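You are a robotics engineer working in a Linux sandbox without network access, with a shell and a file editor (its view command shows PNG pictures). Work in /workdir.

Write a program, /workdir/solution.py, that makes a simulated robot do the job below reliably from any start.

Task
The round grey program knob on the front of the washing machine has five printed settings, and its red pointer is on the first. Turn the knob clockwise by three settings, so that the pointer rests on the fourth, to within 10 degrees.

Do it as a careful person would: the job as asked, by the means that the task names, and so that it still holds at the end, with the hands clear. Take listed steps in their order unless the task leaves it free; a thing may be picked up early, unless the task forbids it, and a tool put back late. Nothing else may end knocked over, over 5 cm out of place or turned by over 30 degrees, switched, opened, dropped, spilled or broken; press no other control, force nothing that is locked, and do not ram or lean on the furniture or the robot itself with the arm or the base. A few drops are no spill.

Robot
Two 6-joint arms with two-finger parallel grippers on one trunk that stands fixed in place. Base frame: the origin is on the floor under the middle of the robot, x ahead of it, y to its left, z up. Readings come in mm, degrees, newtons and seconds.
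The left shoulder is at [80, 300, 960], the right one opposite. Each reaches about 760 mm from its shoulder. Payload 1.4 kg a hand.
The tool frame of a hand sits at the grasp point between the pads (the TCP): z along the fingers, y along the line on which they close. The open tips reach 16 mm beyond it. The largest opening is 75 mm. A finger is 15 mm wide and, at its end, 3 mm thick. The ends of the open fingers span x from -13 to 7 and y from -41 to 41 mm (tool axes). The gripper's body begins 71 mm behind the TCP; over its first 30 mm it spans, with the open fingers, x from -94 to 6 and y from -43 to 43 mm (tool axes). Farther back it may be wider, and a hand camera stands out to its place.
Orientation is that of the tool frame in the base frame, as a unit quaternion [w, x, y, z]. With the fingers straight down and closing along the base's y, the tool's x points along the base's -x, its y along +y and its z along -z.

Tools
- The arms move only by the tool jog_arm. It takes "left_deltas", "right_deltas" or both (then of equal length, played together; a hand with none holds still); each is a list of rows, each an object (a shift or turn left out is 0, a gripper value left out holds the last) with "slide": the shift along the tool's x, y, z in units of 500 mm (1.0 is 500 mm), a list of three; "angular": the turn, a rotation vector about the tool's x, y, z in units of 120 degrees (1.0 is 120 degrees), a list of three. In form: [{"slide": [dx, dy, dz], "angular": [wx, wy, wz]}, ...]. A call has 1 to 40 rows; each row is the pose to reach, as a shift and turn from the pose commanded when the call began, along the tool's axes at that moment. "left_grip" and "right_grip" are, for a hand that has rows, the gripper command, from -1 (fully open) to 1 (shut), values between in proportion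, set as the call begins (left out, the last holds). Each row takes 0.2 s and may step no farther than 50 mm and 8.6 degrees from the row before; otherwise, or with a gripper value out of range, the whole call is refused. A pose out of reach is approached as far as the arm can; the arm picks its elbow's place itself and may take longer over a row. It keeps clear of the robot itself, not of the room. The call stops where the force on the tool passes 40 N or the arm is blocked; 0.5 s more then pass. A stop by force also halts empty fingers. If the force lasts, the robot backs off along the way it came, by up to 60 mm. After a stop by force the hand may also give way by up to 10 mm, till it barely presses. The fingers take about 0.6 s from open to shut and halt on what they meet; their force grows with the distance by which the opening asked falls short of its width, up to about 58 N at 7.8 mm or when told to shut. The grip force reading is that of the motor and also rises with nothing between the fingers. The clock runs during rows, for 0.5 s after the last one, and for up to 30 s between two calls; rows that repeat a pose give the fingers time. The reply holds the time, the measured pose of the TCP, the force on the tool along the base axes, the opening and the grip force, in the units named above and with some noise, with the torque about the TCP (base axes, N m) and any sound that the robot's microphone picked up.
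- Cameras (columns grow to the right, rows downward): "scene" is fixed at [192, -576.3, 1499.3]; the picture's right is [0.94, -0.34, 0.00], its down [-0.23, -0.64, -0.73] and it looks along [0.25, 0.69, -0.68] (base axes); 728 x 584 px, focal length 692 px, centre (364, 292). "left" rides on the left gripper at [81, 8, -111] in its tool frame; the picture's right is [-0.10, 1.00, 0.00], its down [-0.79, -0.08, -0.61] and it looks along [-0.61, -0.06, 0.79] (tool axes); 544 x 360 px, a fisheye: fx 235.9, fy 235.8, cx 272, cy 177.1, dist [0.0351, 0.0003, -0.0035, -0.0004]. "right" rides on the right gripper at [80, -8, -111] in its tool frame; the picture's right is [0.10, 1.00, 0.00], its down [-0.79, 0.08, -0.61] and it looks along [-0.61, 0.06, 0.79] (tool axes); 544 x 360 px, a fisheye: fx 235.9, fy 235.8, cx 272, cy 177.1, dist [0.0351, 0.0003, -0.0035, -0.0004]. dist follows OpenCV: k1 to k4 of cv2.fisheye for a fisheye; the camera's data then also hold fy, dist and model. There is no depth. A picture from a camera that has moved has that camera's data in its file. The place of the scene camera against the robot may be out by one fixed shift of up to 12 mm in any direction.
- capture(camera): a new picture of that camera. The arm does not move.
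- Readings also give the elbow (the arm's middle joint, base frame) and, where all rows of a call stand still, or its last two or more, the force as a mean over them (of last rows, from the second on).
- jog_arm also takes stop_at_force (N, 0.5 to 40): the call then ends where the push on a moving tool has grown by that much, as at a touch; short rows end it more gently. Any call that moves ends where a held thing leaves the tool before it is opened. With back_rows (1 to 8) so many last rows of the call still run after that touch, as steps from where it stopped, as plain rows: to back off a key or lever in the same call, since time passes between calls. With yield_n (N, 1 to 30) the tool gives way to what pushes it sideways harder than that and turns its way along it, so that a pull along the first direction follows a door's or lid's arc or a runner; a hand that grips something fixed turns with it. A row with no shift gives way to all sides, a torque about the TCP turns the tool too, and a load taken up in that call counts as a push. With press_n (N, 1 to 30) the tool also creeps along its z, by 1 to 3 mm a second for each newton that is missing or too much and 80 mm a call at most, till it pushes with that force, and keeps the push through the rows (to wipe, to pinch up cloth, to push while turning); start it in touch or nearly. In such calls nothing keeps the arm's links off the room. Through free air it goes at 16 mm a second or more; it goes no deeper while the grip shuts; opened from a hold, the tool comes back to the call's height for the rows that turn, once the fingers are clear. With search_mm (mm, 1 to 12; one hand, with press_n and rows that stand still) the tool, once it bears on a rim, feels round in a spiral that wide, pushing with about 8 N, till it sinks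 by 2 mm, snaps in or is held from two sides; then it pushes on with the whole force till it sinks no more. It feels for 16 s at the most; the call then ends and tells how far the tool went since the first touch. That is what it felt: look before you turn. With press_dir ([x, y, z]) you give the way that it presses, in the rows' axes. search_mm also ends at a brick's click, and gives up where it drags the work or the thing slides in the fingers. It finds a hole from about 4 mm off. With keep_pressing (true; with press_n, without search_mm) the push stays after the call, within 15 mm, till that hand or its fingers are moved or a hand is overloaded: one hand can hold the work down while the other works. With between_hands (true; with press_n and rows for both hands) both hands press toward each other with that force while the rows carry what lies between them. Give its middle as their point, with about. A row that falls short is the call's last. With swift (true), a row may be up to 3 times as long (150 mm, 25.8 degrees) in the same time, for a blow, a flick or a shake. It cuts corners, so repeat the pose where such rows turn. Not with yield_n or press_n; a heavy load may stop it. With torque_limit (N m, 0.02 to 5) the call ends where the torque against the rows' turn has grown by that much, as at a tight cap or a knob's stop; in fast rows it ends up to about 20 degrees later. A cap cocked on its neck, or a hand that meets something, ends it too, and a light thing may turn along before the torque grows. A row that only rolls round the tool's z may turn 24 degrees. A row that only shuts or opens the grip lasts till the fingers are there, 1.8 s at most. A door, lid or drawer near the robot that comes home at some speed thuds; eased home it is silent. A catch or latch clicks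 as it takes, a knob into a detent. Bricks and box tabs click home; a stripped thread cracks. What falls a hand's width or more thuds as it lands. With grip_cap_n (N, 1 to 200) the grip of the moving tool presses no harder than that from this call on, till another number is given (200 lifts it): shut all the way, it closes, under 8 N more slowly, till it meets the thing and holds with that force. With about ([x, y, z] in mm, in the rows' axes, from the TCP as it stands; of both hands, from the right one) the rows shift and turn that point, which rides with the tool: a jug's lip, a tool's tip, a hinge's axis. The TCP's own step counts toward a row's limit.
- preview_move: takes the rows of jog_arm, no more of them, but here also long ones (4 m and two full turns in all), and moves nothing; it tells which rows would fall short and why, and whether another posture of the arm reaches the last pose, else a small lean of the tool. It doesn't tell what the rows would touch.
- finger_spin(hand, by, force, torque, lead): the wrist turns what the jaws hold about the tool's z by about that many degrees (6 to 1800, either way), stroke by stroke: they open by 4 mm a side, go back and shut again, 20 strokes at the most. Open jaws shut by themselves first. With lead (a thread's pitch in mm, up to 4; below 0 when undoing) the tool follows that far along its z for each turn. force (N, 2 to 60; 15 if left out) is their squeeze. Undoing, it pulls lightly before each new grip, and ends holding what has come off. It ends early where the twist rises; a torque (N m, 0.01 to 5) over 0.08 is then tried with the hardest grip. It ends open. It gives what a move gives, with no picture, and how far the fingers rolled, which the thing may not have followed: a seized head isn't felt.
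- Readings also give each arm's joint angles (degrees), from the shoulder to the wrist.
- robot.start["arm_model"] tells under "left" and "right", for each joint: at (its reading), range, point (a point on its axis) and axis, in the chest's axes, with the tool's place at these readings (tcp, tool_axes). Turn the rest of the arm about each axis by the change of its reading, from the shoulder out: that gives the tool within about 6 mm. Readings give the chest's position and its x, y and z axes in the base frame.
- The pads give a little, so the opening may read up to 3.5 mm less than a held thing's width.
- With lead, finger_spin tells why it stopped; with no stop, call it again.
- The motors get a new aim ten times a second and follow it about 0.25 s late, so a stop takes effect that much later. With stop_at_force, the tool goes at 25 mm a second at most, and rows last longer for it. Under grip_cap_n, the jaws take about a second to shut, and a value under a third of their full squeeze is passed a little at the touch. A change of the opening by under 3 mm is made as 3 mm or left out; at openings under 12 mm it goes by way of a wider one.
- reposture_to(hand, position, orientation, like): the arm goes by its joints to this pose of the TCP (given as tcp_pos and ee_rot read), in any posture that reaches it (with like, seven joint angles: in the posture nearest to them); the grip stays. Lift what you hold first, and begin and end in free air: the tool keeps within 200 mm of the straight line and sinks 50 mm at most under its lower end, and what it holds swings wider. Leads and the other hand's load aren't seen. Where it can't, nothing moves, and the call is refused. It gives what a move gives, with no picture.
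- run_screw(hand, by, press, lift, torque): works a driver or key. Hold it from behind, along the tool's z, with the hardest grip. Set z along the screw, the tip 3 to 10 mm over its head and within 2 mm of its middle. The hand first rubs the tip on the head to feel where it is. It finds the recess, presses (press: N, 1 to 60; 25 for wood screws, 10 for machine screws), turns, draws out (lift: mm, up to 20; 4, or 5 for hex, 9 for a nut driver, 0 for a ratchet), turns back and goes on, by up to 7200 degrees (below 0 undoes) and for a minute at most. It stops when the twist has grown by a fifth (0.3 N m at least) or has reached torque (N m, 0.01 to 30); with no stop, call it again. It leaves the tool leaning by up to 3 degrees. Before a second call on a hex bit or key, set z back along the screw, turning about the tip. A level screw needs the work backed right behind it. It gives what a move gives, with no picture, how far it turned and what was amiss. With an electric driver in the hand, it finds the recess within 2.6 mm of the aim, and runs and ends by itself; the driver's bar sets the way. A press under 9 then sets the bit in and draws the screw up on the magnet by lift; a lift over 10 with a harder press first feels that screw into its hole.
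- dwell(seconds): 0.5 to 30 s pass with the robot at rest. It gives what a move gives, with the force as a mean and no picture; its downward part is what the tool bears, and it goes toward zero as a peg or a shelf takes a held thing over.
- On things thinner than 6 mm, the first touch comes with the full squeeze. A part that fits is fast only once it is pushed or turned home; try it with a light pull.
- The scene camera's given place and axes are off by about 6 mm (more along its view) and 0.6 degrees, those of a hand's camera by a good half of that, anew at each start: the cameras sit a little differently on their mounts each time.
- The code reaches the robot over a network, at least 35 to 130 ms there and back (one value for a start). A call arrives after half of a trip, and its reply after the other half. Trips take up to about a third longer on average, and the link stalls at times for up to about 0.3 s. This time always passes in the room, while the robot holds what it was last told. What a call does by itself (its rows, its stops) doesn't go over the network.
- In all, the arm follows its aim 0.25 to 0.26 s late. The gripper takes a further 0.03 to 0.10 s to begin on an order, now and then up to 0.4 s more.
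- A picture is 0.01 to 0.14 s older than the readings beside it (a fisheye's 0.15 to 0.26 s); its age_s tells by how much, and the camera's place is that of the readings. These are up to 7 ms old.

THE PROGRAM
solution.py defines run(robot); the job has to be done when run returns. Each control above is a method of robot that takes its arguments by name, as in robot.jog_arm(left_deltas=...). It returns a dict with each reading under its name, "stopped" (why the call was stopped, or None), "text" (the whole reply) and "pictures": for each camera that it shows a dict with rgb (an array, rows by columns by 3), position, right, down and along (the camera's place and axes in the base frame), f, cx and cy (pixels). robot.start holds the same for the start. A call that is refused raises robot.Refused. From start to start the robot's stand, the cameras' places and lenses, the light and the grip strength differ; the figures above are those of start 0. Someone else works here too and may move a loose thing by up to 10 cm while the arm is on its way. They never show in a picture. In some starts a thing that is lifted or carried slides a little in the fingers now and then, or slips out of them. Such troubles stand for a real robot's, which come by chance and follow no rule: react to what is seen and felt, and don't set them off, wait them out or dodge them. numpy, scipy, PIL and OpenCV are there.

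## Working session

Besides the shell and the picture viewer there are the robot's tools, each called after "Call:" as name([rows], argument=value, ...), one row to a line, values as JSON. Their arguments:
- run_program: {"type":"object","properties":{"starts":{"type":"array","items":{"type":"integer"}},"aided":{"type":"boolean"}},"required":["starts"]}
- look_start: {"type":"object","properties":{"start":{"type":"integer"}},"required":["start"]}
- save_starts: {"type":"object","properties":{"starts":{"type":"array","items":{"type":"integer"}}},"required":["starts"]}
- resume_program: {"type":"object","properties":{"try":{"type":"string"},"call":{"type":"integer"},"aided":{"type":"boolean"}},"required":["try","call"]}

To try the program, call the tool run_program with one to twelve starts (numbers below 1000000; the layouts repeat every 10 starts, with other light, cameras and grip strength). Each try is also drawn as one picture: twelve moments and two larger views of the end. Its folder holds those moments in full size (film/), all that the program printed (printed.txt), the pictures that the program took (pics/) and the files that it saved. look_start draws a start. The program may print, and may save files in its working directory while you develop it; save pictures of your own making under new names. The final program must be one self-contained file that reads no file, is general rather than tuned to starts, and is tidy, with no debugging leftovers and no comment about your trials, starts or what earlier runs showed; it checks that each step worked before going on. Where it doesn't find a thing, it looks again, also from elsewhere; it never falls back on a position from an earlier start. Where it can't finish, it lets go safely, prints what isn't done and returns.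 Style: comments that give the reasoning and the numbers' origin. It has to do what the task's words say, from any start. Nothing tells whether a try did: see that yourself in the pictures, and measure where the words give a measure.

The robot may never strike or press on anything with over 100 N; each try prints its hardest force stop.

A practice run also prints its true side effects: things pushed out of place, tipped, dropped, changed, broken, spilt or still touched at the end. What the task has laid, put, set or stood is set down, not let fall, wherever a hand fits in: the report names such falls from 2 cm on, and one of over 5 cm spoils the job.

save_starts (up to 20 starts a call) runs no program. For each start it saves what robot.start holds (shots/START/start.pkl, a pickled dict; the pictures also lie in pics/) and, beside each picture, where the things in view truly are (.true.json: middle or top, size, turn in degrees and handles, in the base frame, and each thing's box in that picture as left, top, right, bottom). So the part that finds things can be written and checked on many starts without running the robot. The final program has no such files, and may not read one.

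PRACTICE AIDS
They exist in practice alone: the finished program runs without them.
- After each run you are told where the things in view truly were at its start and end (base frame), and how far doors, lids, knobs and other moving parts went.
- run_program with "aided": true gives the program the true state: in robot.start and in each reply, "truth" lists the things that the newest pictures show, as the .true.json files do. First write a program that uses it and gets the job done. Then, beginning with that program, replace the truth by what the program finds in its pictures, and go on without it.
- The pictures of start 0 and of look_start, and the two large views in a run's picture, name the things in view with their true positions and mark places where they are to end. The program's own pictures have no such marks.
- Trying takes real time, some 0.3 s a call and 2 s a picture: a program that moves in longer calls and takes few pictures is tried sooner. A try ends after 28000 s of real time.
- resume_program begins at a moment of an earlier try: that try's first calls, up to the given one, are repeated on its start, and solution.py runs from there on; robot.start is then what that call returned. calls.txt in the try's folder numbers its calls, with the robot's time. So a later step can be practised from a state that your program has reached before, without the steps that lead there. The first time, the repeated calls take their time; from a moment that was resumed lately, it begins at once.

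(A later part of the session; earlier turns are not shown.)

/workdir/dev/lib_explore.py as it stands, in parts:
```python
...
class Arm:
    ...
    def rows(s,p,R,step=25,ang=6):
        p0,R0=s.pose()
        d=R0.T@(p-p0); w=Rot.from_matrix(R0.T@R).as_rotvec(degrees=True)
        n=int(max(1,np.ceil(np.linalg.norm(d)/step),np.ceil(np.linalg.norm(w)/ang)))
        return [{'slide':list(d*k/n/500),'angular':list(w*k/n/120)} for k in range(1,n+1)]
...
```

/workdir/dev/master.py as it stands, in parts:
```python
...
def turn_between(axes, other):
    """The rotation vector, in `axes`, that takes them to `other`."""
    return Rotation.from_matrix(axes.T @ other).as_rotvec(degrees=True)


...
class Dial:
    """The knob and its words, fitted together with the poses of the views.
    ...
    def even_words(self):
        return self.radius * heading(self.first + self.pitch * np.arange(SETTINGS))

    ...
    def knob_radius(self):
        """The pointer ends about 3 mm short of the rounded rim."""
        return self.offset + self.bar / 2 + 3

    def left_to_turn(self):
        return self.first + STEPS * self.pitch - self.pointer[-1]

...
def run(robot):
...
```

Call:
run_program(starts=[3,4,5,6,7,8,9,10,11,12])

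```text
start 3: the program ran to its end; ended at 81 s after 60 calls; force stops 0; side effects: none; picture: runs/007_start3/film.png
truly, at the start (base frame, mm): wash program dial middle [600.0, 95.0, 911.0], turned to -0.0 degrees (shut 0.0, open 200.0); detergent drawer middle [401.0, 228.0, 894.0], slid to 125.0 (shut 0.0, open 170.0); laundry detergent jug middle [750.0, 247.0, 1114.0], turned -3.0 degrees; spot gel bottle middle [757.0, 375.0, 1110.0], turned -5.0 degrees; laundry detergent jug cap middle [742.0, 247.0, 1239.0], turned -3.0 degrees; fabric rinse bottle middle [788.0, 110.0, 1069.0], turned -3.0 degrees; fabric rinse bottle cap middle [788.0, 110.0, 1146.0], turned -3.0 degrees; scent bead bottle middle [859.0, 364.0, 1105.0], turned -5.0 degrees; stain spray trigger middle [849.0, 213.0, 1150.0], turned to -0.0 degrees (shut 0.0, open 20.0); stain spray middle [862.0, 184.0, 1083.0], turned -65.0 degrees; washer power button middle [711.0, -20.0, 881.0], slid to -0.0 (shut 0.0, open 4.0); washer start button middle [757.0, -66.0, 881.0], slid to -0.0 (shut 0.0, open 4.0)
truly, at the end (base frame, mm): wash program dial middle [600.0, 95.0, 911.0], turned to 149.9 degrees (shut 0.0, open 200.0); detergent drawer middle [401.0, 228.0, 894.0], slid to 125.0 (shut 0.0, open 170.0); laundry detergent jug middle [750.0, 247.0, 1114.0], turned -3.0 degrees; washer power button middle [711.0, -20.0, 881.0], slid to -0.0 (shut 0.0, open 4.0); spot gel bottle middle [757.0, 375.0, 1110.0], turned -5.0 degrees; washer start button middle [757.0, -66.0, 881.0], slid to -0.0 (shut 0.0, open 4.0); fabric rinse bottle middle [788.0, 110.0, 1069.0], turned -3.0 degrees; laundry detergent jug cap middle [742.0, 247.0, 1239.0], turned -3.0 degrees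; fabric rinse bottle cap middle [788.0, 110.0, 1146.0], turned -3.0 degrees; scent bead bottle middle [859.0, 364.0, 1105.0], turned -5.0 degrees; stain spray trigger middle [849.0, 213.0, 1150.0], turned to -0.0 degrees (shut 0.0, open 20.0); stain spray middle [862.0, 184.0, 1083.0], turned -65.0 degrees
truly, parts that move: wash program dial turns from 0 (shut) to 200 (open) degrees: -0 at the start, -0 to 149.9 on the way, 149.9 at the end; detergent drawer slides from 0 (shut) to 170 (open) mm: 125 at the start, 125 to 125 on the way, 125 at the end; stain spray trigger turns from 0 (shut) to 20 (open) degrees: -0 at the start, -0 to -0 on the way, -0 at the end; washer power button slides from 0 (shut) to 4 (open) mm: -0 at the start, -0 to -0 on the way, -0 at the end; washer start button slides from 0 (shut) to 4 (open) mm: -0 at the start, -0 to -0 on the way, -0 at the end; washer door turns from 0 (shut) to 125 (open) degrees: 4.5 at the start, 4.5 to 4.5 on the way, 4.5 at the end
Found the knob at [599.  84. 916.], its settings 49.1 degrees apart.
The pointer has 101.1 degrees to go.
The pointer has 51.5 degrees to go.
The pointer has -0.2 degrees to go.
Done: the pointer rests on the fourth setting, and the hand is clear.

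start 4: the program ran to its end; ended at 77 s after 57 calls; force stops 0; side effects: none; picture: runs/007_start4/film.png
truly, at the start (base frame, mm): wash program dial middle [671.0, 95.0, 911.0], turned to -0.0 degrees (shut 0.0, open 200.0); detergent drawer middle [472.0, 228.0, 894.0], slid to 125.0 (shut 0.0, open 170.0); lower linen cupboard right door middle [310.0, 666.0, 857.0], turned to 0.0 degrees (shut 0.0, open 88.0)
truly, at the end (base frame, mm): wash program dial middle [671.0, 95.0, 911.0], turned to 149.1 degrees (shut 0.0, open 200.0); detergent drawer middle [472.0, 228.0, 894.0], slid to 125.0 (shut 0.0, open 170.0); washer power button middle [782.0, -20.0, 881.0], slid to -0.0 (shut 0.0, open 4.0); lower linen cupboard right door middle [310.0, 666.0, 857.0], turned to 0.0 degrees (shut 0.0, open 88.0); washer start button middle [828.0, -66.0, 881.0], slid to -0.0 (shut 0.0, open 4.0); fabric rinse bottle middle [859.0, 110.0, 1069.0], turned -3.0 degrees; fabric rinse bottle cap middle [859.0, 110.0, 1146.0], turned -3.0 degrees; laundry detergent jug middle [821.0, 247.0, 1114.0], turned -3.0 degrees; laundry detergent jug cap middle [813.0, 247.0, 1239.0], turned -3.0 degrees; stain spray middle [933.0, 184.0, 1083.0], turned -65.0 degrees; stain spray trigger middle [920.0, 213.0, 1150.0], turned to -0.0 degrees (shut 0.0, open 20.0)
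truly, parts that move: wash program dial turns from 0 (shut) to 200 (open) degrees: -0 at the start, -0 to 149.1 on the way, 149.1 at the end; detergent drawer slides from 0 (shut) to 170 (open) mm: 125 at the start, 125 to 125 on the way, 125 at the end; lower linen cupboard right door turns from 0 (shut) to 88 (open) degrees: 0 at the start, 0 to 0 on the way, 0 at the end; washer power button slides from 0 (shut) to 4 (open) mm: -0 at the start, -0 to -0 on the way, -0 at the end; washer start button slides from 0 (shut) to 4 (open) mm: -0 at the start, -0 to -0 on the way, -0 at the end; stain spray trigger turns from 0 (shut) to 20 (open) degrees: -0 at the start, -0 to -0 on the way, -0 at the end; washer door turns from 0 (shut) to 125 (open) degrees: 4.5 at the start, 4.5 to 4.5 on the way, 4.5 at the end
Found the knob at [665.  97. 925.], its settings 49.2 degrees apart.
The pointer has 99.2 degrees to go.
The pointer has 50.8 degrees to go.
The pointer has 0.6 degrees to go.
Done: the pointer rests on the fourth setting, and the hand is clear.

start 5: the program ran to its end; ended at 100 s after 74 calls; force stops 0; side effects: none; picture: runs/007_start5/film.png
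truly, at the start (base frame, mm): wash program dial middle [635.0, 60.0, 911.0], turned to -0.0 degrees (shut 0.0, open 200.0); detergent drawer middle [437.0, 192.0, 894.0], slid to 125.0 (shut 0.0, open 170.0); lower linen cupboard right door middle [274.0, 630.0, 857.0], turned to 0.0 degrees (shut 0.0, open 88.0); washer power button middle [747.0, -55.0, 881.0], slid to -0.0 (shut 0.0, open 4.0); washer start button middle [793.0, -101.0, 881.0], slid to -0.0 (shut 0.0, open 4.0)
truly, at the end (base frame, mm): wash program dial middle [635.0, 60.0, 911.0], turned to 150.5 degrees (shut 0.0, open 200.0); detergent drawer middle [437.0, 192.0, 894.0], slid to 125.0 (shut 0.0, open 170.0); lower linen cupboard right door middle [274.0, 630.0, 857.0], turned to 0.0 degrees (shut 0.0, open 88.0); washer power button middle [747.0, -55.0, 881.0], slid to -0.0 (shut 0.0, open 4.0); washer start button middle [793.0, -101.0, 881.0], slid to -0.0 (shut 0.0, open 4.0); fabric rinse bottle middle [824.0, 74.0, 1069.0], turned -3.0 degrees; fabric rinse bottle cap middle [824.0, 74.0, 1146.0], turned -3.0 degrees; laundry detergent jug middle [786.0, 212.0, 1114.0], turned -3.0 degrees; laundry detergent jug cap middle [778.0, 212.0, 1239.0], turned -3.0 degrees; stain spray middle [898.0, 149.0, 1083.0], turned -65.0 degrees; stain spray trigger middle [885.0, 177.0, 1150.0], turned to -0.0 degrees (shut 0.0, open 20.0)
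truly, parts that move: wash program dial turns from 0 (shut) to 200 (open) degrees: -0 at the start, -0 to 150.5 on the way, 150.5 at the end; detergent drawer slides from 0 (shut) to 170 (open) mm: 125 at the start, 125 to 125 on the way, 125 at the end; lower linen cupboard right door turns from 0 (shut) to 88 (open) degrees: 0 at the start, 0 to 0 on the way, 0 at the end; washer power button slides from 0 (shut) to 4 (open) mm: -0 at the start, -0 to -0 on the way, -0 at the end; washer start button slides from 0 (shut) to 4 (open) mm: -0 at the start, -0 to -0 on the way, -0 at the end; stain spray trigger turns from 0 (shut) to 20 (open) degrees: -0 at the start, -0 to -0 on the way, -0 at the end; washer door turns from 0 (shut) to 125 (open) degrees: 4.5 at the start, 4.5 to 4.5 on the way, 4.5 at the end
Found the knob at [634.  48. 916.], its settings 49.1 degrees apart.
The pointer has 101.9 degrees to go.
The pointer has 51.3 degrees to go.
The pointer has 0.1 degrees to go.
Done: the pointer rests on the fourth setting, and the hand is clear.

start 6: the program ran to its end; ended at 79 s after 57 calls; force stops 0; side effects: none; picture: runs/007_start6/film.png
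truly, at the start (base frame, mm): wash program dial middle [600.0, 95.0, 911.0], turned to -0.0 degrees (shut 0.0, open 200.0); detergent drawer middle [401.0, 228.0, 894.0], slid to 125.0 (shut 0.0, open 170.0); laundry detergent jug middle [750.0, 247.0, 1114.0], turned -3.0 degrees; spot gel bottle middle [757.0, 375.0, 1110.0], turned -5.0 degrees; laundry detergent jug cap middle [742.0, 247.0, 1239.0], turned -3.0 degrees; fabric rinse bottle middle [788.0, 110.0, 1069.0], turned -3.0 degrees; scent bead bottle middle [859.0, 364.0, 1105.0], turned -5.0 degrees; stain spray middle [862.0, 184.0, 1083.0], turned -65.0 degrees; washer power button middle [711.0, -20.0, 881.0], slid to -0.0 (shut 0.0, open 4.0); washer start button middle [757.0, -66.0, 881.0], slid to -0.0 (shut 0.0, open 4.0)
truly, at the end (base frame, mm): wash program dial middle [600.0, 95.0, 911.0], turned to 149.5 degrees (shut 0.0, open 200.0); detergent drawer middle [401.0, 228.0, 894.0], slid to 125.0 (shut 0.0, open 170.0); laundry detergent jug middle [750.0, 247.0, 1114.0], turned -3.0 degrees; spot gel bottle middle [757.0, 375.0, 1110.0], turned -5.0 degrees; washer power button middle [711.0, -20.0, 881.0], slid to -0.0 (shut 0.0, open 4.0); washer start button middle [757.0, -66.0, 881.0], slid to -0.0 (shut 0.0, open 4.0); laundry detergent jug cap middle [742.0, 247.0, 1239.0], turned -3.0 degrees; fabric rinse bottle middle [788.0, 110.0, 1069.0], turned -3.0 degrees; fabric rinse bottle cap middle [788.0, 110.0, 1146.0], turned -3.0 degrees; scent bead bottle middle [859.0, 364.0, 1105.0], turned -5.0 degrees; stain spray trigger middle [849.0, 213.0, 1150.0], turned to -0.0 degrees (shut 0.0, open 20.0); stain spray middle [862.0, 184.0, 1083.0], turned -65.0 degrees
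truly, parts that move: wash program dial turns from 0 (shut) to 200 (open) degrees: -0 at the start, -0 to 149.5 on the way, 149.5 at the end; detergent drawer slides from 0 (shut) to 170 (open) mm: 125 at the start, 125 to 125 on the way, 125 at the end; washer power button slides from 0 (shut) to 4 (open) mm: -0 at the start, -0 to -0 on the way, -0 at the end; washer start button slides from 0 (shut) to 4 (open) mm: -0 at the start, -0 to -0 on the way, -0 at the end; stain spray trigger turns from 0 (shut) to 20 (open) degrees: -0 at the start, -0 to -0 on the way, -0 at the end; washer door turns from 0 (shut) to 125 (open) degrees: 4.5 at the start, 4.5 to 4.5 on the way, 4.5 at the end
Found the knob at [594. 101. 921.], its settings 49.2 degrees apart.
The pointer has 102.6 degrees to go.
The pointer has 49.8 degrees to go.
The pointer has 0.6 degrees to go.
Done: the pointer rests on the fourth setting, and the hand is clear.

start 7: the program ran to its end; ended at 121 s after 93 calls; force stops 0; side effects: none; picture: runs/007_start7/film.png
truly, at the start (base frame, mm): wash program dial middle [671.0, 95.0, 911.0], turned to -0.0 degrees (shut 0.0, open 200.0); detergent drawer middle [472.0, 228.0, 894.0], slid to 125.0 (shut 0.0, open 170.0); lower linen cupboard right door middle [310.0, 666.0, 857.0], turned to 0.0 degrees (shut 0.0, open 88.0)
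truly, at the end (base frame, mm): wash program dial middle [671.0, 95.0, 911.0], turned to 150.5 degrees (shut 0.0, open 200.0); detergent drawer middle [472.0, 228.0, 894.0], slid to 125.0 (shut 0.0, open 170.0); washer power button middle [782.0, -20.0, 881.0], slid to -0.0 (shut 0.0, open 4.0); lower linen cupboard right door middle [310.0, 666.0, 857.0], turned to 0.0 degrees (shut 0.0, open 88.0); washer start button middle [828.0, -66.0, 881.0], slid to -0.0 (shut 0.0, open 4.0); fabric rinse bottle middle [859.0, 110.0, 1069.0], turned -3.0 degrees; fabric rinse bottle cap middle [859.0, 110.0, 1146.0], turned -3.0 degrees; laundry detergent jug middle [821.0, 247.0, 1114.0], turned -3.0 degrees; laundry detergent jug cap middle [813.0, 247.0, 1239.0], turned -3.0 degrees; stain spray middle [933.0, 184.0, 1083.0], turned -65.0 degrees; stain spray trigger middle [920.0, 213.0, 1150.0], turned to -0.0 degrees (shut 0.0, open 20.0)
truly, parts that move: wash program dial turns from 0 (shut) to 200 (open) degrees: -0 at the start, -0 to 150.5 on the way, 150.5 at the end; detergent drawer slides from 0 (shut) to 170 (open) mm: 125 at the start, 125 to 125 on the way, 125 at the end; lower linen cupboard right door turns from 0 (shut) to 88 (open) degrees: 0 at the start, 0 to 0 on the way, 0 at the end; washer power button slides from 0 (shut) to 4 (open) mm: -0 at the start, -0 to -0 on the way, -0 at the end; washer start button slides from 0 (shut) to 4 (open) mm: -0 at the start, -0 to -0 on the way, -0 at the end; washer door turns from 0 (shut) to 125 (open) degrees: 4.5 at the start, 4.5 to 4.5 on the way, 4.5 at the end; stain spray trigger turns from 0 (shut) to 20 (open) degrees: -0 at the start, -0 to -0 on the way, -0 at the end
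Found the knob at [666.  87. 913.], its settings 49.0 degrees apart.
The pointer has 100.5 degrees to go.
The pointer has 51.2 degrees to go.
The pointer has -0.8 degrees to go.
Done: the pointer rests on the fourth setting, and the hand is clear.

start 8: the program ran to its end; ended at 99 s after 73 calls; force stops 0; side effects: none; picture: runs/007_start8/film.png
truly, at the start (base frame, mm): wash program dial middle [635.0, 60.0, 911.0], turned to -0.0 degrees (shut 0.0, open 200.0); detergent drawer middle [437.0, 192.0, 894.0], slid to 125.0 (shut 0.0, open 170.0); lower linen cupboard right door middle [274.0, 630.0, 857.0], turned to 0.0 degrees (shut 0.0, open 88.0); washer power button middle [747.0, -55.0, 881.0], slid to -0.0 (shut 0.0, open 4.0); washer start button middle [793.0, -101.0, 881.0], slid to -0.0 (shut 0.0, open 4.0)
truly, at the end (base frame, mm): wash program dial middle [635.0, 60.0, 911.0], turned to 148.7 degrees (shut 0.0, open 200.0); detergent drawer middle [437.0, 192.0, 894.0], slid to 125.0 (shut 0.0, open 170.0); lower linen cupboard right door middle [274.0, 630.0, 857.0], turned to 0.0 degrees (shut 0.0, open 88.0); washer power button middle [747.0, -55.0, 881.0], slid to -0.0 (shut 0.0, open 4.0); washer start button middle [793.0, -101.0, 881.0], slid to -0.0 (shut 0.0, open 4.0); fabric rinse bottle middle [824.0, 74.0, 1069.0], turned -3.0 degrees; fabric rinse bottle cap middle [824.0, 74.0, 1146.0], turned -3.0 degrees; laundry detergent jug middle [786.0, 212.0, 1114.0], turned -3.0 degrees; laundry detergent jug cap middle [778.0, 212.0, 1239.0], turned -3.0 degrees; stain spray middle [898.0, 149.0, 1083.0], turned -65.0 degrees; stain spray trigger middle [885.0, 177.0, 1150.0], turned to -0.0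 degrees (shut 0.0, open 20.0)
truly, parts that move: wash program dial turns from 0 (shut) to 200 (open) degrees: -0 at the start, -0 to 148.7 on the way, 148.7 at the end; detergent drawer slides from 0 (shut) to 170 (open) mm: 125 at the start, 125 to 125 on the way, 125 at the end; lower linen cupboard right door turns from 0 (shut) to 88 (open) degrees: 0 at the start, 0 to 0 on the way, 0 at the end; washer power button slides from 0 (shut) to 4 (open) mm: -0 at the start, -0 to -0 on the way, -0 at the end; washer start button slides from 0 (shut) to 4 (open) mm: -0 at the start, -0 to -0 on the way, -0 at the end; stain spray trigger turns from 0 (shut) to 20 (open) degrees: -0 at the start, -0 to -0 on the way, -0 at the end; washer door turns from 0 (shut) to 125 (open) degrees: 4.5 at the start, 4.5 to 4.5 on the way, 4.5 at the end
Found the knob at [632.  56. 923.], its settings 49.0 degrees apart.
The pointer has 106.7 degrees to go.
The pointer has 50.1 degrees to go.
The pointer has 1.1 degrees to go.
Done: the pointer rests on the fourth setting, and the hand is clear.

start 9: the program ran to its end; ended at 83 s after 59 calls; force stops 0; side effects: none; picture: runs/007_start9/film.png
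truly, at the start (base frame, mm): wash program dial middle [600.0, 95.0, 911.0], turned to -0.0 degrees (shut 0.0, open 200.0); detergent drawer middle [401.0, 228.0, 894.0], slid to 125.0 (shut 0.0, open 170.0); laundry detergent jug middle [750.0, 247.0, 1114.0], turned -3.0 degrees; spot gel bottle middle [757.0, 375.0, 1110.0], turned -5.0 degrees; fabric rinse bottle middle [788.0, 110.0, 1069.0], turned -3.0 degrees; fabric rinse bottle cap middle [788.0, 110.0, 1146.0], turned -3.0 degrees; scent bead bottle middle [859.0, 364.0, 1105.0], turned -5.0 degrees; stain spray trigger middle [849.0, 213.0, 1150.0], turned to -0.0 degrees (shut 0.0, open 20.0); washer power button middle [711.0, -20.0, 881.0], slid to -0.0 (shut 0.0, open 4.0); washer start button middle [757.0, -66.0, 881.0], slid to -0.0 (shut 0.0, open 4.0)
truly, at the end (base frame, mm): wash program dial middle [600.0, 95.0, 911.0], turned to 150.0 degrees (shut 0.0, open 200.0); detergent drawer middle [401.0, 228.0, 894.0], slid to 125.0 (shut 0.0, open 170.0); washer power button middle [711.0, -20.0, 881.0], slid to -0.0 (shut 0.0, open 4.0); laundry detergent jug middle [750.0, 247.0, 1114.0], turned -3.0 degrees; spot gel bottle middle [757.0, 375.0, 1110.0], turned -5.0 degrees; washer start button middle [757.0, -66.0, 881.0], slid to -0.0 (shut 0.0, open 4.0); fabric rinse bottle middle [788.0, 110.0, 1069.0], turned -3.0 degrees; laundry detergent jug cap middle [742.0, 247.0, 1239.0], turned -3.0 degrees; fabric rinse bottle cap middle [788.0, 110.0, 1146.0], turned -3.0 degrees; scent bead bottle middle [859.0, 364.0, 1105.0], turned -5.0 degrees; stain spray trigger middle [849.0, 213.0, 1150.0], turned to -0.0 degrees (shut 0.0, open 20.0); stain spray middle [862.0, 184.0, 1083.0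], turned -65.0 degrees
truly, parts that move: wash program dial turns from 0 (shut) to 200 (open) degrees: -0 at the start, -0 to 150 on the way, 150 at the end; detergent drawer slides from 0 (shut) to 170 (open) mm: 125 at the start, 125 to 125 on the way, 125 at the end; stain spray trigger turns from 0 (shut) to 20 (open) degrees: -0 at the start, -0 to -0 on the way, -0 at the end; washer power button slides from 0 (shut) to 4 (open) mm: -0 at the start, -0 to -0 on the way, -0 at the end; washer start button slides from 0 (shut) to 4 (open) mm: -0 at the start, -0 to -0 on the way, -0 at the end; washer door turns from 0 (shut) to 125 (open) degrees: 4.5 at the start, 4.5 to 4.5 on the way, 4.5 at the end
Found the knob at [596.  76. 913.], its settings 49.1 degrees apart.
The pointer has 100.8 degrees to go.
The pointer has 51.9 degrees to go.
The pointer has 0.1 degrees to go.
Done: the pointer rests on the fourth setting, and the hand is clear.

start 10: the program ran to its end; ended at 97 s after 74 calls; force stops 0; side effects: none; picture: runs/007_start10/film.png
truly, at the start (base frame, mm): wash program dial middle [600.0, 95.0, 911.0], turned to -0.0 degrees (shut 0.0, open 200.0); detergent drawer middle [401.0, 228.0, 894.0], slid to 125.0 (shut 0.0, open 170.0); laundry detergent jug middle [750.0, 247.0, 1114.0], turned -3.0 degrees; spot gel bottle middle [757.0, 375.0, 1110.0], turned -5.0 degrees; laundry detergent jug cap middle [742.0, 247.0, 1239.0], turned -3.0 degrees; fabric rinse bottle middle [788.0, 110.0, 1069.0], turned -3.0 degrees; fabric rinse bottle cap middle [788.0, 110.0, 1146.0], turned -3.0 degrees; scent bead bottle middle [859.0, 364.0, 1105.0], turned -5.0 degrees; stain spray trigger middle [849.0, 213.0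, 1150.0], turned to -0.0 degrees (shut 0.0, open 20.0); stain spray middle [862.0, 184.0, 1083.0], turned -65.0 degrees; washer power button middle [711.0, -20.0, 881.0], slid to -0.0 (shut 0.0, open 4.0); washer start button middle [757.0, -66.0, 881.0], slid to -0.0 (shut 0.0, open 4.0)
truly, at the end (base frame, mm): wash program dial middle [600.0, 95.0, 911.0], turned to 149.9 degrees (shut 0.0, open 200.0); detergent drawer middle [401.0, 228.0, 894.0], slid to 125.0 (shut 0.0, open 170.0); washer power button middle [711.0, -20.0, 881.0], slid to -0.0 (shut 0.0, open 4.0); laundry detergent jug middle [750.0, 247.0, 1114.0], turned -3.0 degrees; spot gel bottle middle [757.0, 375.0, 1110.0], turned -5.0 degrees; washer start button middle [757.0, -66.0, 881.0], slid to -0.0 (shut 0.0, open 4.0); fabric rinse bottle middle [788.0, 110.0, 1069.0], turned -3.0 degrees; laundry detergent jug cap middle [742.0, 247.0, 1239.0], turned -3.0 degrees; fabric rinse bottle cap middle [788.0, 110.0, 1146.0], turned -3.0 degrees; scent bead bottle middle [859.0, 364.0, 1105.0], turned -5.0 degrees; stain spray trigger middle [849.0, 213.0, 1150.0], turned to -0.0 degrees (shut 0.0, open 20.0); stain spray middle [862.0, 184.0, 1083.0], turned -65.0 degrees
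truly, parts that move: wash program dial turns from 0 (shut) to 200 (open) degrees: -0 at the start, -0 to 149.9 on the way, 149.9 at the end; detergent drawer slides from 0 (shut) to 170 (open) mm: 125 at the start, 125 to 125 on the way, 125 at the end; stain spray trigger turns from 0 (shut) to 20 (open) degrees: -0 at the start, -0 to -0 on the way, -0 at the end; washer power button slides from 0 (shut) to 4 (open) mm: -0 at the start, -0 to -0 on the way, -0 at the end; washer start button slides from 0 (shut) to 4 (open) mm: -0 at the start, -0 to -0 on the way, -0 at the end; washer door turns from 0 (shut) to 125 (open) degrees: 4.5 at the start, 4.5 to 4.5 on the way, 4.5 at the end
Found the knob at [599.  86. 920.], its settings 49.1 degrees apart.
The pointer has 102.4 degrees to go.
The pointer has 49.8 degrees to go.
The pointer has 0.4 degrees to go.
Done: the pointer rests on the fourth setting, and the hand is clear.

start 11: the program ran to its end; ended at 89 s after 64 calls; force stops 0; side effects: none; picture: runs/007_start11/film.png
truly, at the start (base frame, mm): wash program dial middle [671.0, 95.0, 911.0], turned to -0.0 degrees (shut 0.0, open 200.0); detergent drawer middle [472.0, 228.0, 894.0], slid to 125.0 (shut 0.0, open 170.0); lower linen cupboard right door middle [310.0, 666.0, 857.0], turned to 0.0 degrees (shut 0.0, open 88.0)
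truly, at the end (base frame, mm): wash program dial middle [671.0, 95.0, 911.0], turned to 150.1 degrees (shut 0.0, open 200.0); detergent drawer middle [472.0, 228.0, 894.0], slid to 125.0 (shut 0.0, open 170.0); washer power button middle [782.0, -20.0, 881.0], slid to -0.0 (shut 0.0, open 4.0); lower linen cupboard right door middle [310.0, 666.0, 857.0], turned to 0.0 degrees (shut 0.0, open 88.0); washer start button middle [828.0, -66.0, 881.0], slid to -0.0 (shut 0.0, open 4.0); fabric rinse bottle middle [859.0, 110.0, 1069.0], turned -3.0 degrees; fabric rinse bottle cap middle [859.0, 110.0, 1146.0], turned -3.0 degrees; laundry detergent jug middle [821.0, 247.0, 1114.0], turned -3.0 degrees; laundry detergent jug cap middle [813.0, 247.0, 1239.0], turned -3.0 degrees; stain spray middle [933.0, 184.0, 1083.0], turned -65.0 degrees; stain spray trigger middle [920.0, 213.0, 1150.0], turned to -0.0 degrees (shut 0.0, open 20.0)
truly, parts that move: wash program dial turns from 0 (shut) to 200 (open) degrees: -0 at the start, -0 to 150.1 on the way, 150.1 at the end; detergent drawer slides from 0 (shut) to 170 (open) mm: 125 at the start, 125 to 125 on the way, 125 at the end; lower linen cupboard right door turns from 0 (shut) to 88 (open) degrees: 0 at the start, 0 to 0 on the way, 0 at the end; washer power button slides from 0 (shut) to 4 (open) mm: -0 at the start, -0 to -0 on the way, -0 at the end; washer start button slides from 0 (shut) to 4 (open) mm: -0 at the start, -0 to -0 on the way, -0 at the end; stain spray trigger turns from 0 (shut) to 20 (open) degrees: -0 at the start, -0 to -0 on the way, -0 at the end; washer door turns from 0 (shut) to 125 (open) degrees: 4.5 at the start, 4.5 to 4.5 on the way, 4.5 at the end
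Found the knob at [673.  83. 918.], its settings 49.1 degrees apart.
The pointer has 100.5 degrees to go.
The pointer has 51.0 degrees to go.
The pointer has -0.3 degrees to go.
Done: the pointer rests on the fourth setting, and the hand is clear.

start 12: the program ran to its end; ended at 79 s after 59 calls; force stops 0; side effects: none; picture: runs/007_start12/film.png
truly, at the start (base frame, mm): wash program dial middle [635.0, 60.0, 911.0], turned to -0.0 degrees (shut 0.0, open 200.0); detergent drawer middle [437.0, 192.0, 894.0], slid to 125.0 (shut 0.0, open 170.0); lower linen cupboard right door middle [274.0, 630.0, 857.0], turned to 0.0 degrees (shut 0.0, open 88.0); washer power button middle [747.0, -55.0, 881.0], slid to -0.0 (shut 0.0, open 4.0); washer start button middle [793.0, -101.0, 881.0], slid to -0.0 (shut 0.0, open 4.0)
truly, at the end (base frame, mm): wash program dial middle [635.0, 60.0, 911.0], turned to 150.5 degrees (shut 0.0, open 200.0); detergent drawer middle [437.0, 192.0, 894.0], slid to 125.0 (shut 0.0, open 170.0); lower linen cupboard right door middle [274.0, 630.0, 857.0], turned to 0.0 degrees (shut 0.0, open 88.0); washer power button middle [747.0, -55.0, 881.0], slid to -0.0 (shut 0.0, open 4.0); washer start button middle [793.0, -101.0, 881.0], slid to -0.0 (shut 0.0, open 4.0); fabric rinse bottle middle [824.0, 74.0, 1069.0], turned -3.0 degrees; fabric rinse bottle cap middle [824.0, 74.0, 1146.0], turned -3.0 degrees; laundry detergent jug middle [786.0, 212.0, 1114.0], turned -3.0 degrees; laundry detergent jug cap middle [778.0, 212.0, 1239.0], turned -3.0 degrees; stain spray middle [898.0, 149.0, 1083.0], turned -65.0 degrees; stain spray trigger middle [885.0, 177.0, 1150.0], turned to -0.0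 degrees (shut 0.0, open 20.0)
truly, parts that move: wash program dial turns from 0 (shut) to 200 (open) degrees: -0 at the start, -0 to 150.5 on the way, 150.5 at the end; detergent drawer slides from 0 (shut) to 170 (open) mm: 125 at the start, 125 to 125 on the way, 125 at the end; lower linen cupboard right door turns from 0 (shut) to 88 (open) degrees: 0 at the start, 0 to 0 on the way, 0 at the end; washer power button slides from 0 (shut) to 4 (open) mm: -0 at the start, -0 to -0 on the way, -0 at the end; washer start button slides from 0 (shut) to 4 (open) mm: -0 at the start, -0 to -0 on the way, -0 at the end; stain spray trigger turns from 0 (shut) to 20 (open) degrees: -0 at the start, -0 to -0 on the way, -0 at the end; washer door turns from 0 (shut) to 125 (open) degrees: 4.5 at the start, 4.5 to 4.5 on the way, 4.5 at the end
Found the knob at [626.  63. 924.], its settings 49.1 degrees apart.
The pointer has 100.7 degrees to go.
The pointer has 52.1 degrees to go.
The pointer has -0.4 degrees to go.
Done: the pointer rests on the fourth setting, and the hand is clear.
```

```bash
cd /workdir; cp dev/master.py solution.py; cat > dev/replay.py <<'E'
import sys,pickle,glob,numpy as np
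sys.path.insert(0,'/workdir')
import solution as S
np.set_printoptions(precision=1,suppress=True,linewidth=200)
class Off(Exception): pass
class Rep:
    class Refused(Exception): pass
    def __init__(s,log,verbose): s.log=log; s.i=0; s.start=log[0][2]; s.v=verbose; s.last=s.start
    def nxt(s,kind):
        s.i+=1
        if s.i>=len(s.log) or s.log[s.i][0]!=kind: raise Off(f'diverged at {s.i}')
        return s.log[s.i][2]
    def jog_arm(s,**k):
        r=s.nxt('jog'); row=s.log[s.i][1]['right_deltas'][-1]
        w,x,y,z=s.last['right_ee_rot']; R=S.Rotation.from_quat([x,y,z,w]).as_matrix()
        w,x,y,z=r['right_ee_rot']; R2=S.Rotation.from_quat([x,y,z,w]).as_matrix()
        got=(np.array(r['right_tcp_pos'])-s.last['right_tcp_pos'])@R
        if s.v: print(f'{s.i:3d} jog',np.array(row['slide'])*500,np.array(row['angular'])*120,'got',got,S.turn_between(R,R2),'F',r['right_force'],'o',r['right_opening'],r['right_finger_force'],r['stopped'] or '')
        s.last=r; return r
    def capture(s,**k): return s.nxt('cap')
_add=S.Dial.add
def add(self,view):
    ok=_add(self,view)
    if R.v or not ok: print(f'{R.i:3d}   add',ok,'mark',view.mark is not None,'words',list(view.words),'left %.1f'%self.left_to_turn())
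    return ok
S.Dial.add=add
_di=S.dial_in
def di(v):
    d=_di(v)
    if R.v or d is None: print(f'{R.i:3d}   dial_in',d is not None)
    return d
S.dial_in=di
if __name__=='__main__':
  v='-v' in sys.argv
  for f in [a for a in sys.argv[1:] if a!='-v']:
    print('==',f); R=Rep(pickle.load(open(f+'/rec.pkl','rb')),v)
    S.print=(lambda *a:None) if not v else print
    try: S.run(R)
    except Off as e: print(e)
E
python3 dev/replay.py runs/007_start*; python3 dev/replay.py -v runs/007_start7
```

```text
== runs/007_start10
== runs/007_start11
== runs/007_start12
== runs/007_start3
== runs/007_start4
== runs/007_start5
== runs/007_start6
== runs/007_start7
== runs/007_start8
== runs/007_start9
== runs/007_start7
  1 jog [ -14.6   56.  -149.1] [-20.6 -66.4 -30.2] got [ -12.5   55.2 -148.5] [-20.6 -65.8 -29.8] F [3.2, -0.1, 2.1] o 75.0 0.2 
  3 jog [-28.7  59.6  -9.7] [-0.1 -0.6 -0.4] got [-25.8  60.6  -8.9] [-0.4 -0.4 -0.6] F [1.3, -1.2, -2.9] o 75.0 0.1 
  5 jog [24.7 59.  10.8] [ 0.3 -0.1  0.2] got [20.2 59.  12.2] [ 0.2 -0.5 -0.1] F [1.7, -0.2, 1.9] o 75.0 0.0 
  6   dial_in True
  7 jog [-64.1 -25.1 188. ] [-9.1 17.  -4.1] got [-65.6 -27.1 183.6] [-8.6 16.2 -3.8] F [-5.0, -2.5, -1.7] o 75.0 0.0 
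  8   add True mark True words [0, 1, 2, 3, 4] left 150.8
  9 jog [-28.1 -45.7 131.1] [-18.   -5.6 -10. ] got [-25.4 -41.1 124.2] [-16.5  -4.8  -9.4] F [-6.2, -1.9, -0.8] o 75.0 0.1 
 10   add True mark True words [0, 2, 3, 4] left 153.0
 11 jog [-14.   65.9  10.2] [27.3 -0.6 13.9] got [-5.4 63.2 16.4] [25.9  0.2 13.8] F [4.4, 3.4, 0.7] o 75.0 0.0 
 12   add True mark True words [0, 1, 2, 3, 4] left 153.2
 13 jog [-13.1 -26.   -3. ] [-12.1  -2.1  -9.5] got [-17.1 -25.2  -8.4] [-11.3  -3.   -8.9] F [-1.1, -0.8, -1.4] o 75.0 0.1 
 14   add True mark True words [0, 1, 2, 3, 4] left 152.9
 15 jog [  84.2   11.6 -286.6] [1.7 9.2 1.2] got [  80.5    7.  -285.2] [2.2 9.1 0.9] F [0.6, 1.1, -0.1] o 75.0 0.1 
 17 jog [-21.6  63.4 -20.5] [-0.8  0.2  0.3] got [-18.5  64.  -20.1] [-1.6  0.6  0.1] F [0.5, -0.5, -2.0] o 75.0 0.0 
 19 jog [17.5 59.8 20.1] [ 0.8 -0.5  0.2] got [15.8 62.2 19. ] [ 0.9 -0.   0.1] F [1.8, 0.7, 1.8] o 75.0 0.0 
 20   dial_in True
 21 jog [ -93.7 -114.7  149.9] [-0.2 -0.9  2.6] got [ -98.5 -113.8  145.3] [ 0.1 -1.8  2.9] F [-3.2, -1.2, -1.8] o 75.0 0.1 
 22   add True mark True words [0, 1, 2, 3, 4] left 147.6
 23 jog [-31.4 -32.4 124.5] [-11.3   0.   -7.6] got [-29.8 -31.  111.2] [-9.6 -0.4 -6.9] F [2.8, 1.6, 0.5] o 75.0 0.0 
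 24   add True mark True words [0, 1, 2, 3, 4] left 147.4
 25 jog [-10.9  53.4  18.3] [25.1 -1.5 16.5] got [-0.6 53.6 22.2] [24.6 -0.2 16.2] F [3.4, 1.7, 0.1] o 75.0 0.1 
 26   add True mark True words [0, 1, 2, 3, 4] left 147.8
 27 jog [-10.4 -28.7   6.7] [-14.4  -1.1  -8. ] got [-18.3 -28.8  -1.8] [-14.1  -2.3  -7.3] F [0.9, 1.5, 0.5] o 75.0 0.1 
 28   add True mark True words [0, 1, 2, 3, 4] left 147.9
 29 jog [ 208.1 -112.3 -304.6] [ 16.6 -26.6   5.7] got [ 207.9 -116.7 -301.6] [ 16.5 -25.6   5.8] F [2.6, -0.5, -0.1] o 75.0 0.0 
 31 jog [-30.   63.7  -8.5] [-0.5 -1.3  0.4] got [-32.4  63.6  -9.1] [-1.1 -2.1 -0.2] F [0.6, -0.6, -0.4] o 75.0 0.1 
 33 jog [32.6 59.8  6.3] [0.6 0.8 0.6] got [29.9 63.6  6.8] [0.9 1.1 0.4] F [1.1, -0.4, 1.8] o 75.0 0.0 
 34   dial_in True
 35 jog [-48.4  48.  215.2] [-20.   31.5 -10. ] got [-48.2  44.4 214.2] [-19.4  31.1  -9.6] F [-6.9, -3.6, -3.5] o 75.0 0.1 
 36   add True mark True words [0, 1, 2, 3, 4] left 150.0
 37 jog [-47.1 -19.  121.8] [-13.2  -3.2 -11.5] got [-45.6 -12.5 101.4] [-11.2  -3.8 -10.2] F [-2.1, -1.0, 0.8] o 75.0 0.0 
 38 jog [  1.3 -10.4  18.7] [-1.6  0.3 -1.6] got [7.6 0.1 4.9] [-0.5  0.9  0.4] F [-3.2, -1.3, 0.1] o 75.0 0.0 
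 39   add True mark True words [0, 1, 2, 3, 4] left 150.4
 40 jog [-19.   49.8  12.1] [27.7 -2.9 17.5] got [-8.4 50.  19.9] [27.  -1.6 17.2] F [7.6, 5.7, 2.8] o 75.0 0.0 
 41   add True mark True words [0, 1, 2, 3, 4] left 150.3
 42 jog [-12.  -31.1   8.1] [-13.    1.3  -7.7] got [-22.5 -31.6   1.9] [-12.6  -0.   -7.2] F [-8.9, -3.9, -3.1] o 75.0 0.0 
 43   add True mark True words [0, 1, 2, 3, 4] left 150.4
Found the knob at [666.  87. 913.], its settings 49.0 degrees apart.
 44 jog [44.3 -7.9 63. ] [  2.2 -12.5 -24.9] got [ 35.7 -11.1  57.1] [  2.6 -13.2 -24.9] F [-0.2, 0.1, 1.5] o 75.0 0.0 
 45 jog [7.6 6.9 3.7] [0.6 0.5 0.2] got [13.7 10.6  5. ] [-0.2  0.8  0.1] F [-7.4, -5.5, 1.7] o 75.0 0.1 
 46 jog [-6.1 -3.7 -1.4] [ 0.8 -0.4  0.1] got [-1.  -0.4  0.2] [0.3 0.1 0.1] F [-3.0, -3.6, -0.3] o 75.0 0.1 
 47 jog [-5.1 -3.3 -1.6] [ 0.5 -0.4  0. ] got [-2.6 -2.9 -0.3] [ 0.5 -0.3  0.1] F [-0.2, -0.9, 0.5] o 75.0 0.1 
 48   add True mark True words [0, 2, 3, 4] left 150.3
 49 jog [-3.1  1.7 36.6] [-0.8 -1.4 -0.2] got [-8.9 -1.2 34.2] [ 0.  -2.2 -0.5] F [-8.1, -4.4, 0.9] o 75.0 0.1 
 50 jog [5.9 2.9 2.1] [-0.8  0.8  0.3] got [4.8 3.9 2.2] [-0.9  0.9  0.3] F [-6.5, -3.6, -0.2] o 75.0 0.0 
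 51   add True mark True words [0, 3, 4] left 150.4
 52 jog [-1.  -1.2 33.1] [ 0.4 -0.3  0.6] got [-0.6 -3.1 32.9] [ 0.1 -0.   0.5] F [-8.7, -4.1, 0.8] o 75.0 0.0 
 53 jog [0. 0. 0.] [0. 0. 0.] got [-0.8  0.7  0.5] [-0.  -0.3  0.3] F [-3.9, -1.8, 1.0] o 48.9 18.2 
 54 jog [0. 0. 0.] [0. 0. 0.] got [0. 0. 0.] [0. 0. 0.] F [-3.1, -2.0, 1.4] o 48.9 19.3 
 55 jog [0. 0. 0.] [ 0.   0.  50.1] got [-4.1  1.1 -3.8] [-0.5  0.3 49. ] F [-10.0, -5.0, 1.8] o 48.9 18.8 
 56 jog [0. 0. 0.] [0. 0. 0.] got [ 1.8 -1.3  3.9] [-0.1 -0.5  0.4] F [-2.6, -2.2, 2.2] o 75.0 0.1 
 57 jog [0. 0. 0.] [0. 0. 0.] got [-0.2  0.1 -0.1] [0. 0. 0.] F [-0.8, -1.1, 1.0] o 75.0 0.1 
 58 jog [  0.   0. -55.] [0. 0. 0.] got [ 15.1  -6.  -48.9] [1.1 1.4 1.2] F [5.1, 3.3, -0.6] o 75.0 0.0 
 59   add True mark True words [0, 1, 4] left 100.5
The pointer has 100.5 degrees to go.
 60 jog [-13.3  -0.5 -17.1] [  0.4  -2.  -50.4] got [-13.   -4.1 -16.5] [  0.3  -1.8 -50.1] F [5.5, 2.8, -0.8] o 75.0 0.1 
 61   add True mark True words [0, 2, 3, 4] left 100.7
 62 jog [-5.8  5.8 32.5] [ 0.2 -0.3 -0.7] got [-24.6   0.   25.6] [ 1.1 -2.3 -1.3] F [-6.2, -3.5, -0.2] o 75.0 0.0 
 63 jog [19.   6.4  6. ] [-0.9  2.   0.6] got [21.   9.9  5.2] [-1.3  2.2  0.5] F [-7.3, -3.8, 0.7] o 75.0 0.1 
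 64   add True mark True words [0, 3, 4] left 100.6
 65 jog [-2.2 -4.9 32.9] [ 0.7 -0.3  0.3] got [-2.3 -8.5 31.5] [ 0.6 -0.1  0. ] F [-7.4, -5.3, 1.7] o 75.0 0.2 
 66 jog [0.  3.6 1.4] [ 0.1 -0.2  0.3] got [-3.5  0.8  1. ] [ 0.5 -0.7  0.2] F [0.6, 0.1, 1.0] o 75.0 0.1 
 67 jog [3.6 2.8 0.4] [-0.4  0.5  0.2] got [4.  3.1 1.3] [-0.2  0.5  0.1] F [-4.0, -1.5, 1.0] o 75.0 0.0 
 68 jog [0. 0. 0.] [0. 0. 0.] got [1.2 0.3 0.5] [ 0.1  0.1 -0.1] F [-4.4, -2.4, 1.5] o 48.9 21.6 
 69 jog [0. 0. 0.] [0. 0. 0.] got [0. 0. 0.] [0. 0. 0.] F [-4.7, -3.0, 1.5] o 48.9 21.7 
 70 jog [0. 0. 0.] [ 0.   0.  50.6] got [-2.6  0.8 -3.3] [-0.2  0.7 50. ] F [-6.8, -4.0, 2.1] o 48.9 21.7 
 71 jog [0. 0. 0.] [0. 0. 0.] got [ 3.8 -0.9  2.7] [-0.3  0.1  0.3] F [-8.7, -5.1, 1.8] o 75.0 0.0 
 72 jog [0. 0. 0.] [0. 0. 0.] got [0. 0. 0.] [0. 0. 0.] F [-9.0, -4.6, 0.6] o 75.0 0.1 
 73 jog [  0.   0. -55.] [0. 0. 0.] got [ 14.6  -6.6 -49.7] [1.  1.  0.9] F [11.0, 6.6, -0.4] o 75.0 0.1 
 74   add True mark True words [0, 1, 4] left 51.2
The pointer has 51.2 degrees to go.
 75 jog [-17.4   1.6 -17.4] [ -0.1  -1.8 -51.1] got [-17.4  -1.3 -15.7] [ -0.4  -1.9 -50.3] F [5.9, 2.3, -1.1] o 75.0 0.1 
 76   add True mark True words [0, 2, 3, 4] left 51.0
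 77 jog [-5.2  4.9 31.8] [ 0.  -0.2 -1.5] got [-21.9  -2.4  23.4] [ 0.8 -1.9 -2.3] F [-6.8, -3.2, -0.1] o 75.0 0.0 
 78 jog [16.6  8.   7.8] [-0.7  1.6  0.8] got [17.7  8.1  7. ] [-0.7  1.9  0.5] F [-6.0, -4.3, 0.2] o 75.0 0.1 
 79   add True mark True words [0, 3, 4] left 51.1
 80 jog [-1.7  0.  33.2] [-0.1 -0.1  0.5] got [-2.  -2.4 34.9] [-0.1 -0.1  0. ] F [-6.7, -4.1, 0.5] o 75.0 0.0 
 81 jog [ 0.2  2.4 -1.7] [0.  0.1 0.4] got [6.  6.5 0.4] [-0.1  0.5  0.9] F [2.4, 0.9, 0.6] o 75.0 0.0 
 82 jog [-5.9 -4.  -2.2] [ 0.1 -0.4 -0.5] got [ 0.5 -0.  -0.4] [-0.1  0.3 -0.1] F [0.7, -0.4, -0.8] o 75.0 0.0 
 83 jog [-6.4 -4.  -1.9] [ 0.2 -0.7 -0.4] got [-3.9 -1.6 -0.3] [-0.2 -0.2 -0.2] F [-2.0, -1.6, -0.6] o 75.0 0.1 
 84 jog [0. 0. 0.] [0. 0. 0.] got [-0.9 -2.6 -0.2] [ 0.6 -0.3 -0.5] F [2.1, 0.3, -0.5] o 49.2 19.4 
 85 jog [0. 0. 0.] [0. 0. 0.] got [0. 0. 0.] [0. 0. 0.] F [1.7, 0.2, 0.4] o 49.2 19.9 
 86 jog [0. 0. 0.] [ 0.   0.  52.6] got [-4.3  0.5 -4.1] [-0.3  1.1 51.8] F [3.7, 1.9, 0.5] o 49.2 18.9 
 87 jog [0. 0. 0.] [0. 0. 0.] got [-2.2  1.3  0.5] [-0.3 -0.7  0.6] F [1.3, 1.1, 0.8] o 75.0 0.1 
 88 jog [0. 0. 0.] [0. 0. 0.] got [0. 0. 0.] [0. 0. 0.] F [1.5, 1.1, -0.1] o 75.0 0.1 
 89 jog [  0.   0. -55.] [0. 0. 0.] got [  8.6  -2.2 -49.3] [-0.2  0.2  0.5] F [9.9, 5.9, -0.9] o 75.0 0.1 
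 90   add True mark True words [0, 1, 2, 4] left -0.6
 91 jog [-44.5  23.2 -60.7] [  3.4  13.3 -26.5] got [-44.   19.9 -61.5] [  3.2  13.3 -26.2] F [5.3, 2.3, 0.4] o 75.0 0.1 
 92   add True mark True words [0, 1, 2, 3, 4] left -0.8
The pointer has -0.8 degrees to go.
 93 jog [  0.   0. -70.] [0. 0. 0.] got [ -7.2  -0.1 -70.3] [ 0.6 -0.9 -0.4] F [7.3, 4.0, 1.5] o 75.0 0.1 
Done: the pointer rests on the fourth setting, and the hand is clear.
```

```bash
cd /workdir; python3 - <<'E'
s=open('dev/replay.py').read()
s=s.replace("if __name__","""_sv=S.survey
def sv(h,d):
    try: _sv(h,d)
    except S.Trouble as t:
        print(R.i,'survey failed:',t); raise
    finally: print('   R %.1f pitch %.1f ptr %.1f off %.1f h %.1f kr %.1f uneven %.1f'%(d.radius,d.pitch,d.pointer[0]-d.first,d.offset,d.height,d.knob_radius(),np.linalg.norm(d.words - d.even_words(), axis=1).max()),''.join(str(len(v.words)) for v in d.views),'eye',h.eye)
S.survey=sv
if __name__""")
open('dev/replay.py','w').write(s)
E
python3 dev/replay.py runs/007_start*
```

```text
== runs/007_start10
14 survey failed: what was seen is no knob with its pointer on the first of five settings
   R 39.7 pitch 49.1 ptr -1.9 off 14.2 h 21.7 kr 24.1 uneven 6.2 5555555 eye [  77.1   -5.9 -110.8]
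   R 39.8 pitch 49.1 ptr -1.6 off 14.1 h 21.5 kr 23.9 uneven 1.6 5555555 eye [  77.1   -5.9 -110.8]
== runs/007_start11
   R 40.1 pitch 49.1 ptr -0.9 off 13.8 h 20.5 kr 23.6 uneven 0.7 5555555 eye [  80.1   -7.6 -108.1]
== runs/007_start12
   R 40.2 pitch 49.1 ptr -1.6 off 14.3 h 21.1 kr 24.2 uneven 3.0 5555555 eye [  74.5   -8.1 -110.4]
== runs/007_start3
   R 40.2 pitch 49.1 ptr -1.4 off 13.3 h 21.4 kr 23.1 uneven 0.8 5555555 eye [  80.7   -8.2 -110. ]
== runs/007_start4
   R 40.7 pitch 49.2 ptr -1.2 off 13.4 h 21.4 kr 23.3 uneven 0.9 5555545 eye [  83.3   -6.8 -116.9]
== runs/007_start5
14 survey failed: what was seen is no knob with its pointer on the first of five settings
   R 39.5 pitch 49.1 ptr -1.6 off 13.6 h 21.0 kr 23.2 uneven 5.0 5555555 eye [  72.8   -9.8 -102.1]
   R 39.5 pitch 49.1 ptr -1.4 off 14.0 h 20.2 kr 23.7 uneven 3.0 5555555 eye [  72.8   -9.8 -102. ]
== runs/007_start6
   R 40.2 pitch 49.2 ptr -1.5 off 14.5 h 21.7 kr 24.4 uneven 2.2 5555555 eye [  73.9   -5.6 -104.9]
== runs/007_start7
14 survey failed: what was seen is no knob with its pointer on the first of five settings
   R 39.5 pitch 49.2 ptr -2.4 off 13.7 h 23.1 kr 23.2 uneven 3.5 5555555 eye [  77.7   -8.9 -104.7]
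28 survey failed: what was seen is no knob with its pointer on the first of five settings
   R 39.1 pitch 48.9 ptr -1.8 off 13.1 h 21.6 kr 22.7 uneven 4.8 5555555 eye [  77.7   -8.8 -104.8]
   R 39.6 pitch 49.0 ptr -3.0 off 13.8 h 21.5 kr 23.5 uneven 2.5 5555555 eye [  77.7   -8.8 -104.7]
== runs/007_start8
14 survey failed: what was seen is no knob with its pointer on the first of five settings
   R 40.2 pitch 48.9 ptr -2.6 off 13.9 h 20.8 kr 23.6 uneven 5.5 5555555 eye [  77.1  -10.8 -105.6]
   R 39.8 pitch 49.0 ptr -2.0 off 13.7 h 21.4 kr 23.5 uneven 2.5 5555555 eye [  77.1  -10.8 -105.5]
== runs/007_start9
   R 39.3 pitch 49.1 ptr -1.9 off 13.6 h 21.0 kr 23.3 uneven 1.3 5555545 eye [  79.1   -5.  -108.9]
```

```bash
cd /workdir; cat > dev/t10.py <<'E'
import replay as P, pickle, glob, cv2, numpy as np, sys
S=P.S; rows=[]
_sv=S.survey
def sv(h,d):
    try: _sv(h,d)
    finally:
        print((d.words-d.even_words())[:,:2].ravel())
        rows.append(np.hstack([cv2.resize(np.clip(i*600+40*k,0,255).T[::-1,::-1][::1].T[::-1],(180,180)) for i,k in d.prints]))
        raise P.Off('')
S.survey=sv; S.print=lambda *a:None
for f in sorted(glob.glob('../runs/007_start*')):
    P.R=P.Rep(pickle.load(open(f+'/rec.pkl','rb')),False)
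    try: S.run(P.R)
    except P.Off: pass
cv2.imwrite('a.png',np.hstack([np.vstack(rows[:5]),np.vstack(rows[5:])]).astype(np.uint8))
E
cd dev; python3 t10.py | grep -v "R "
```

```text
14 survey failed: what was seen is no knob with its pointer on the first of five settings
[-0.1  1.1  1.  -6.2  0.1  1.1  0.  -0.6  0.1 -0.1]
[-0.6 -0.2  0.3  0.6  0.5  0.5  0.2 -0.7 -0.  -0.2]
[-0.   0.9  0.6 -2.9  0.2  1.2 -0.  -0.5  0.1 -0.2]
[-0.5 -0.   0.4  0.4  0.7  0.4  0.3 -0.5  0.  -0.5]
[-0.6 -0.   0.4  0.5  0.8  0.4  0.4 -0.6 -0.1 -0.5]
14 survey failed: what was seen is no knob with its pointer on the first of five settings
[-0.1  1.   0.8 -5.   0.2  2.2  0.1 -0.5  0.1 -0.3]
[-0.1  0.9  0.7 -2.1  0.2  1.6  0.1 -0.6  0.1 -0.3]
14 survey failed: what was seen is no knob with its pointer on the first of five settings
[ 0.   0.9  0.3 -3.5  0.4  2.1  0.2 -0.3  0.1 -0.5]
14 survey failed: what was seen is no knob with its pointer on the first of five settings
[-0.1  1.1  0.8 -5.5  0.3  1.7  0.2 -0.3  0.2 -0.7]
[-0.1  0.6  0.5 -1.   0.2  1.3  0.1 -0.4  0.1 -0.3]
```

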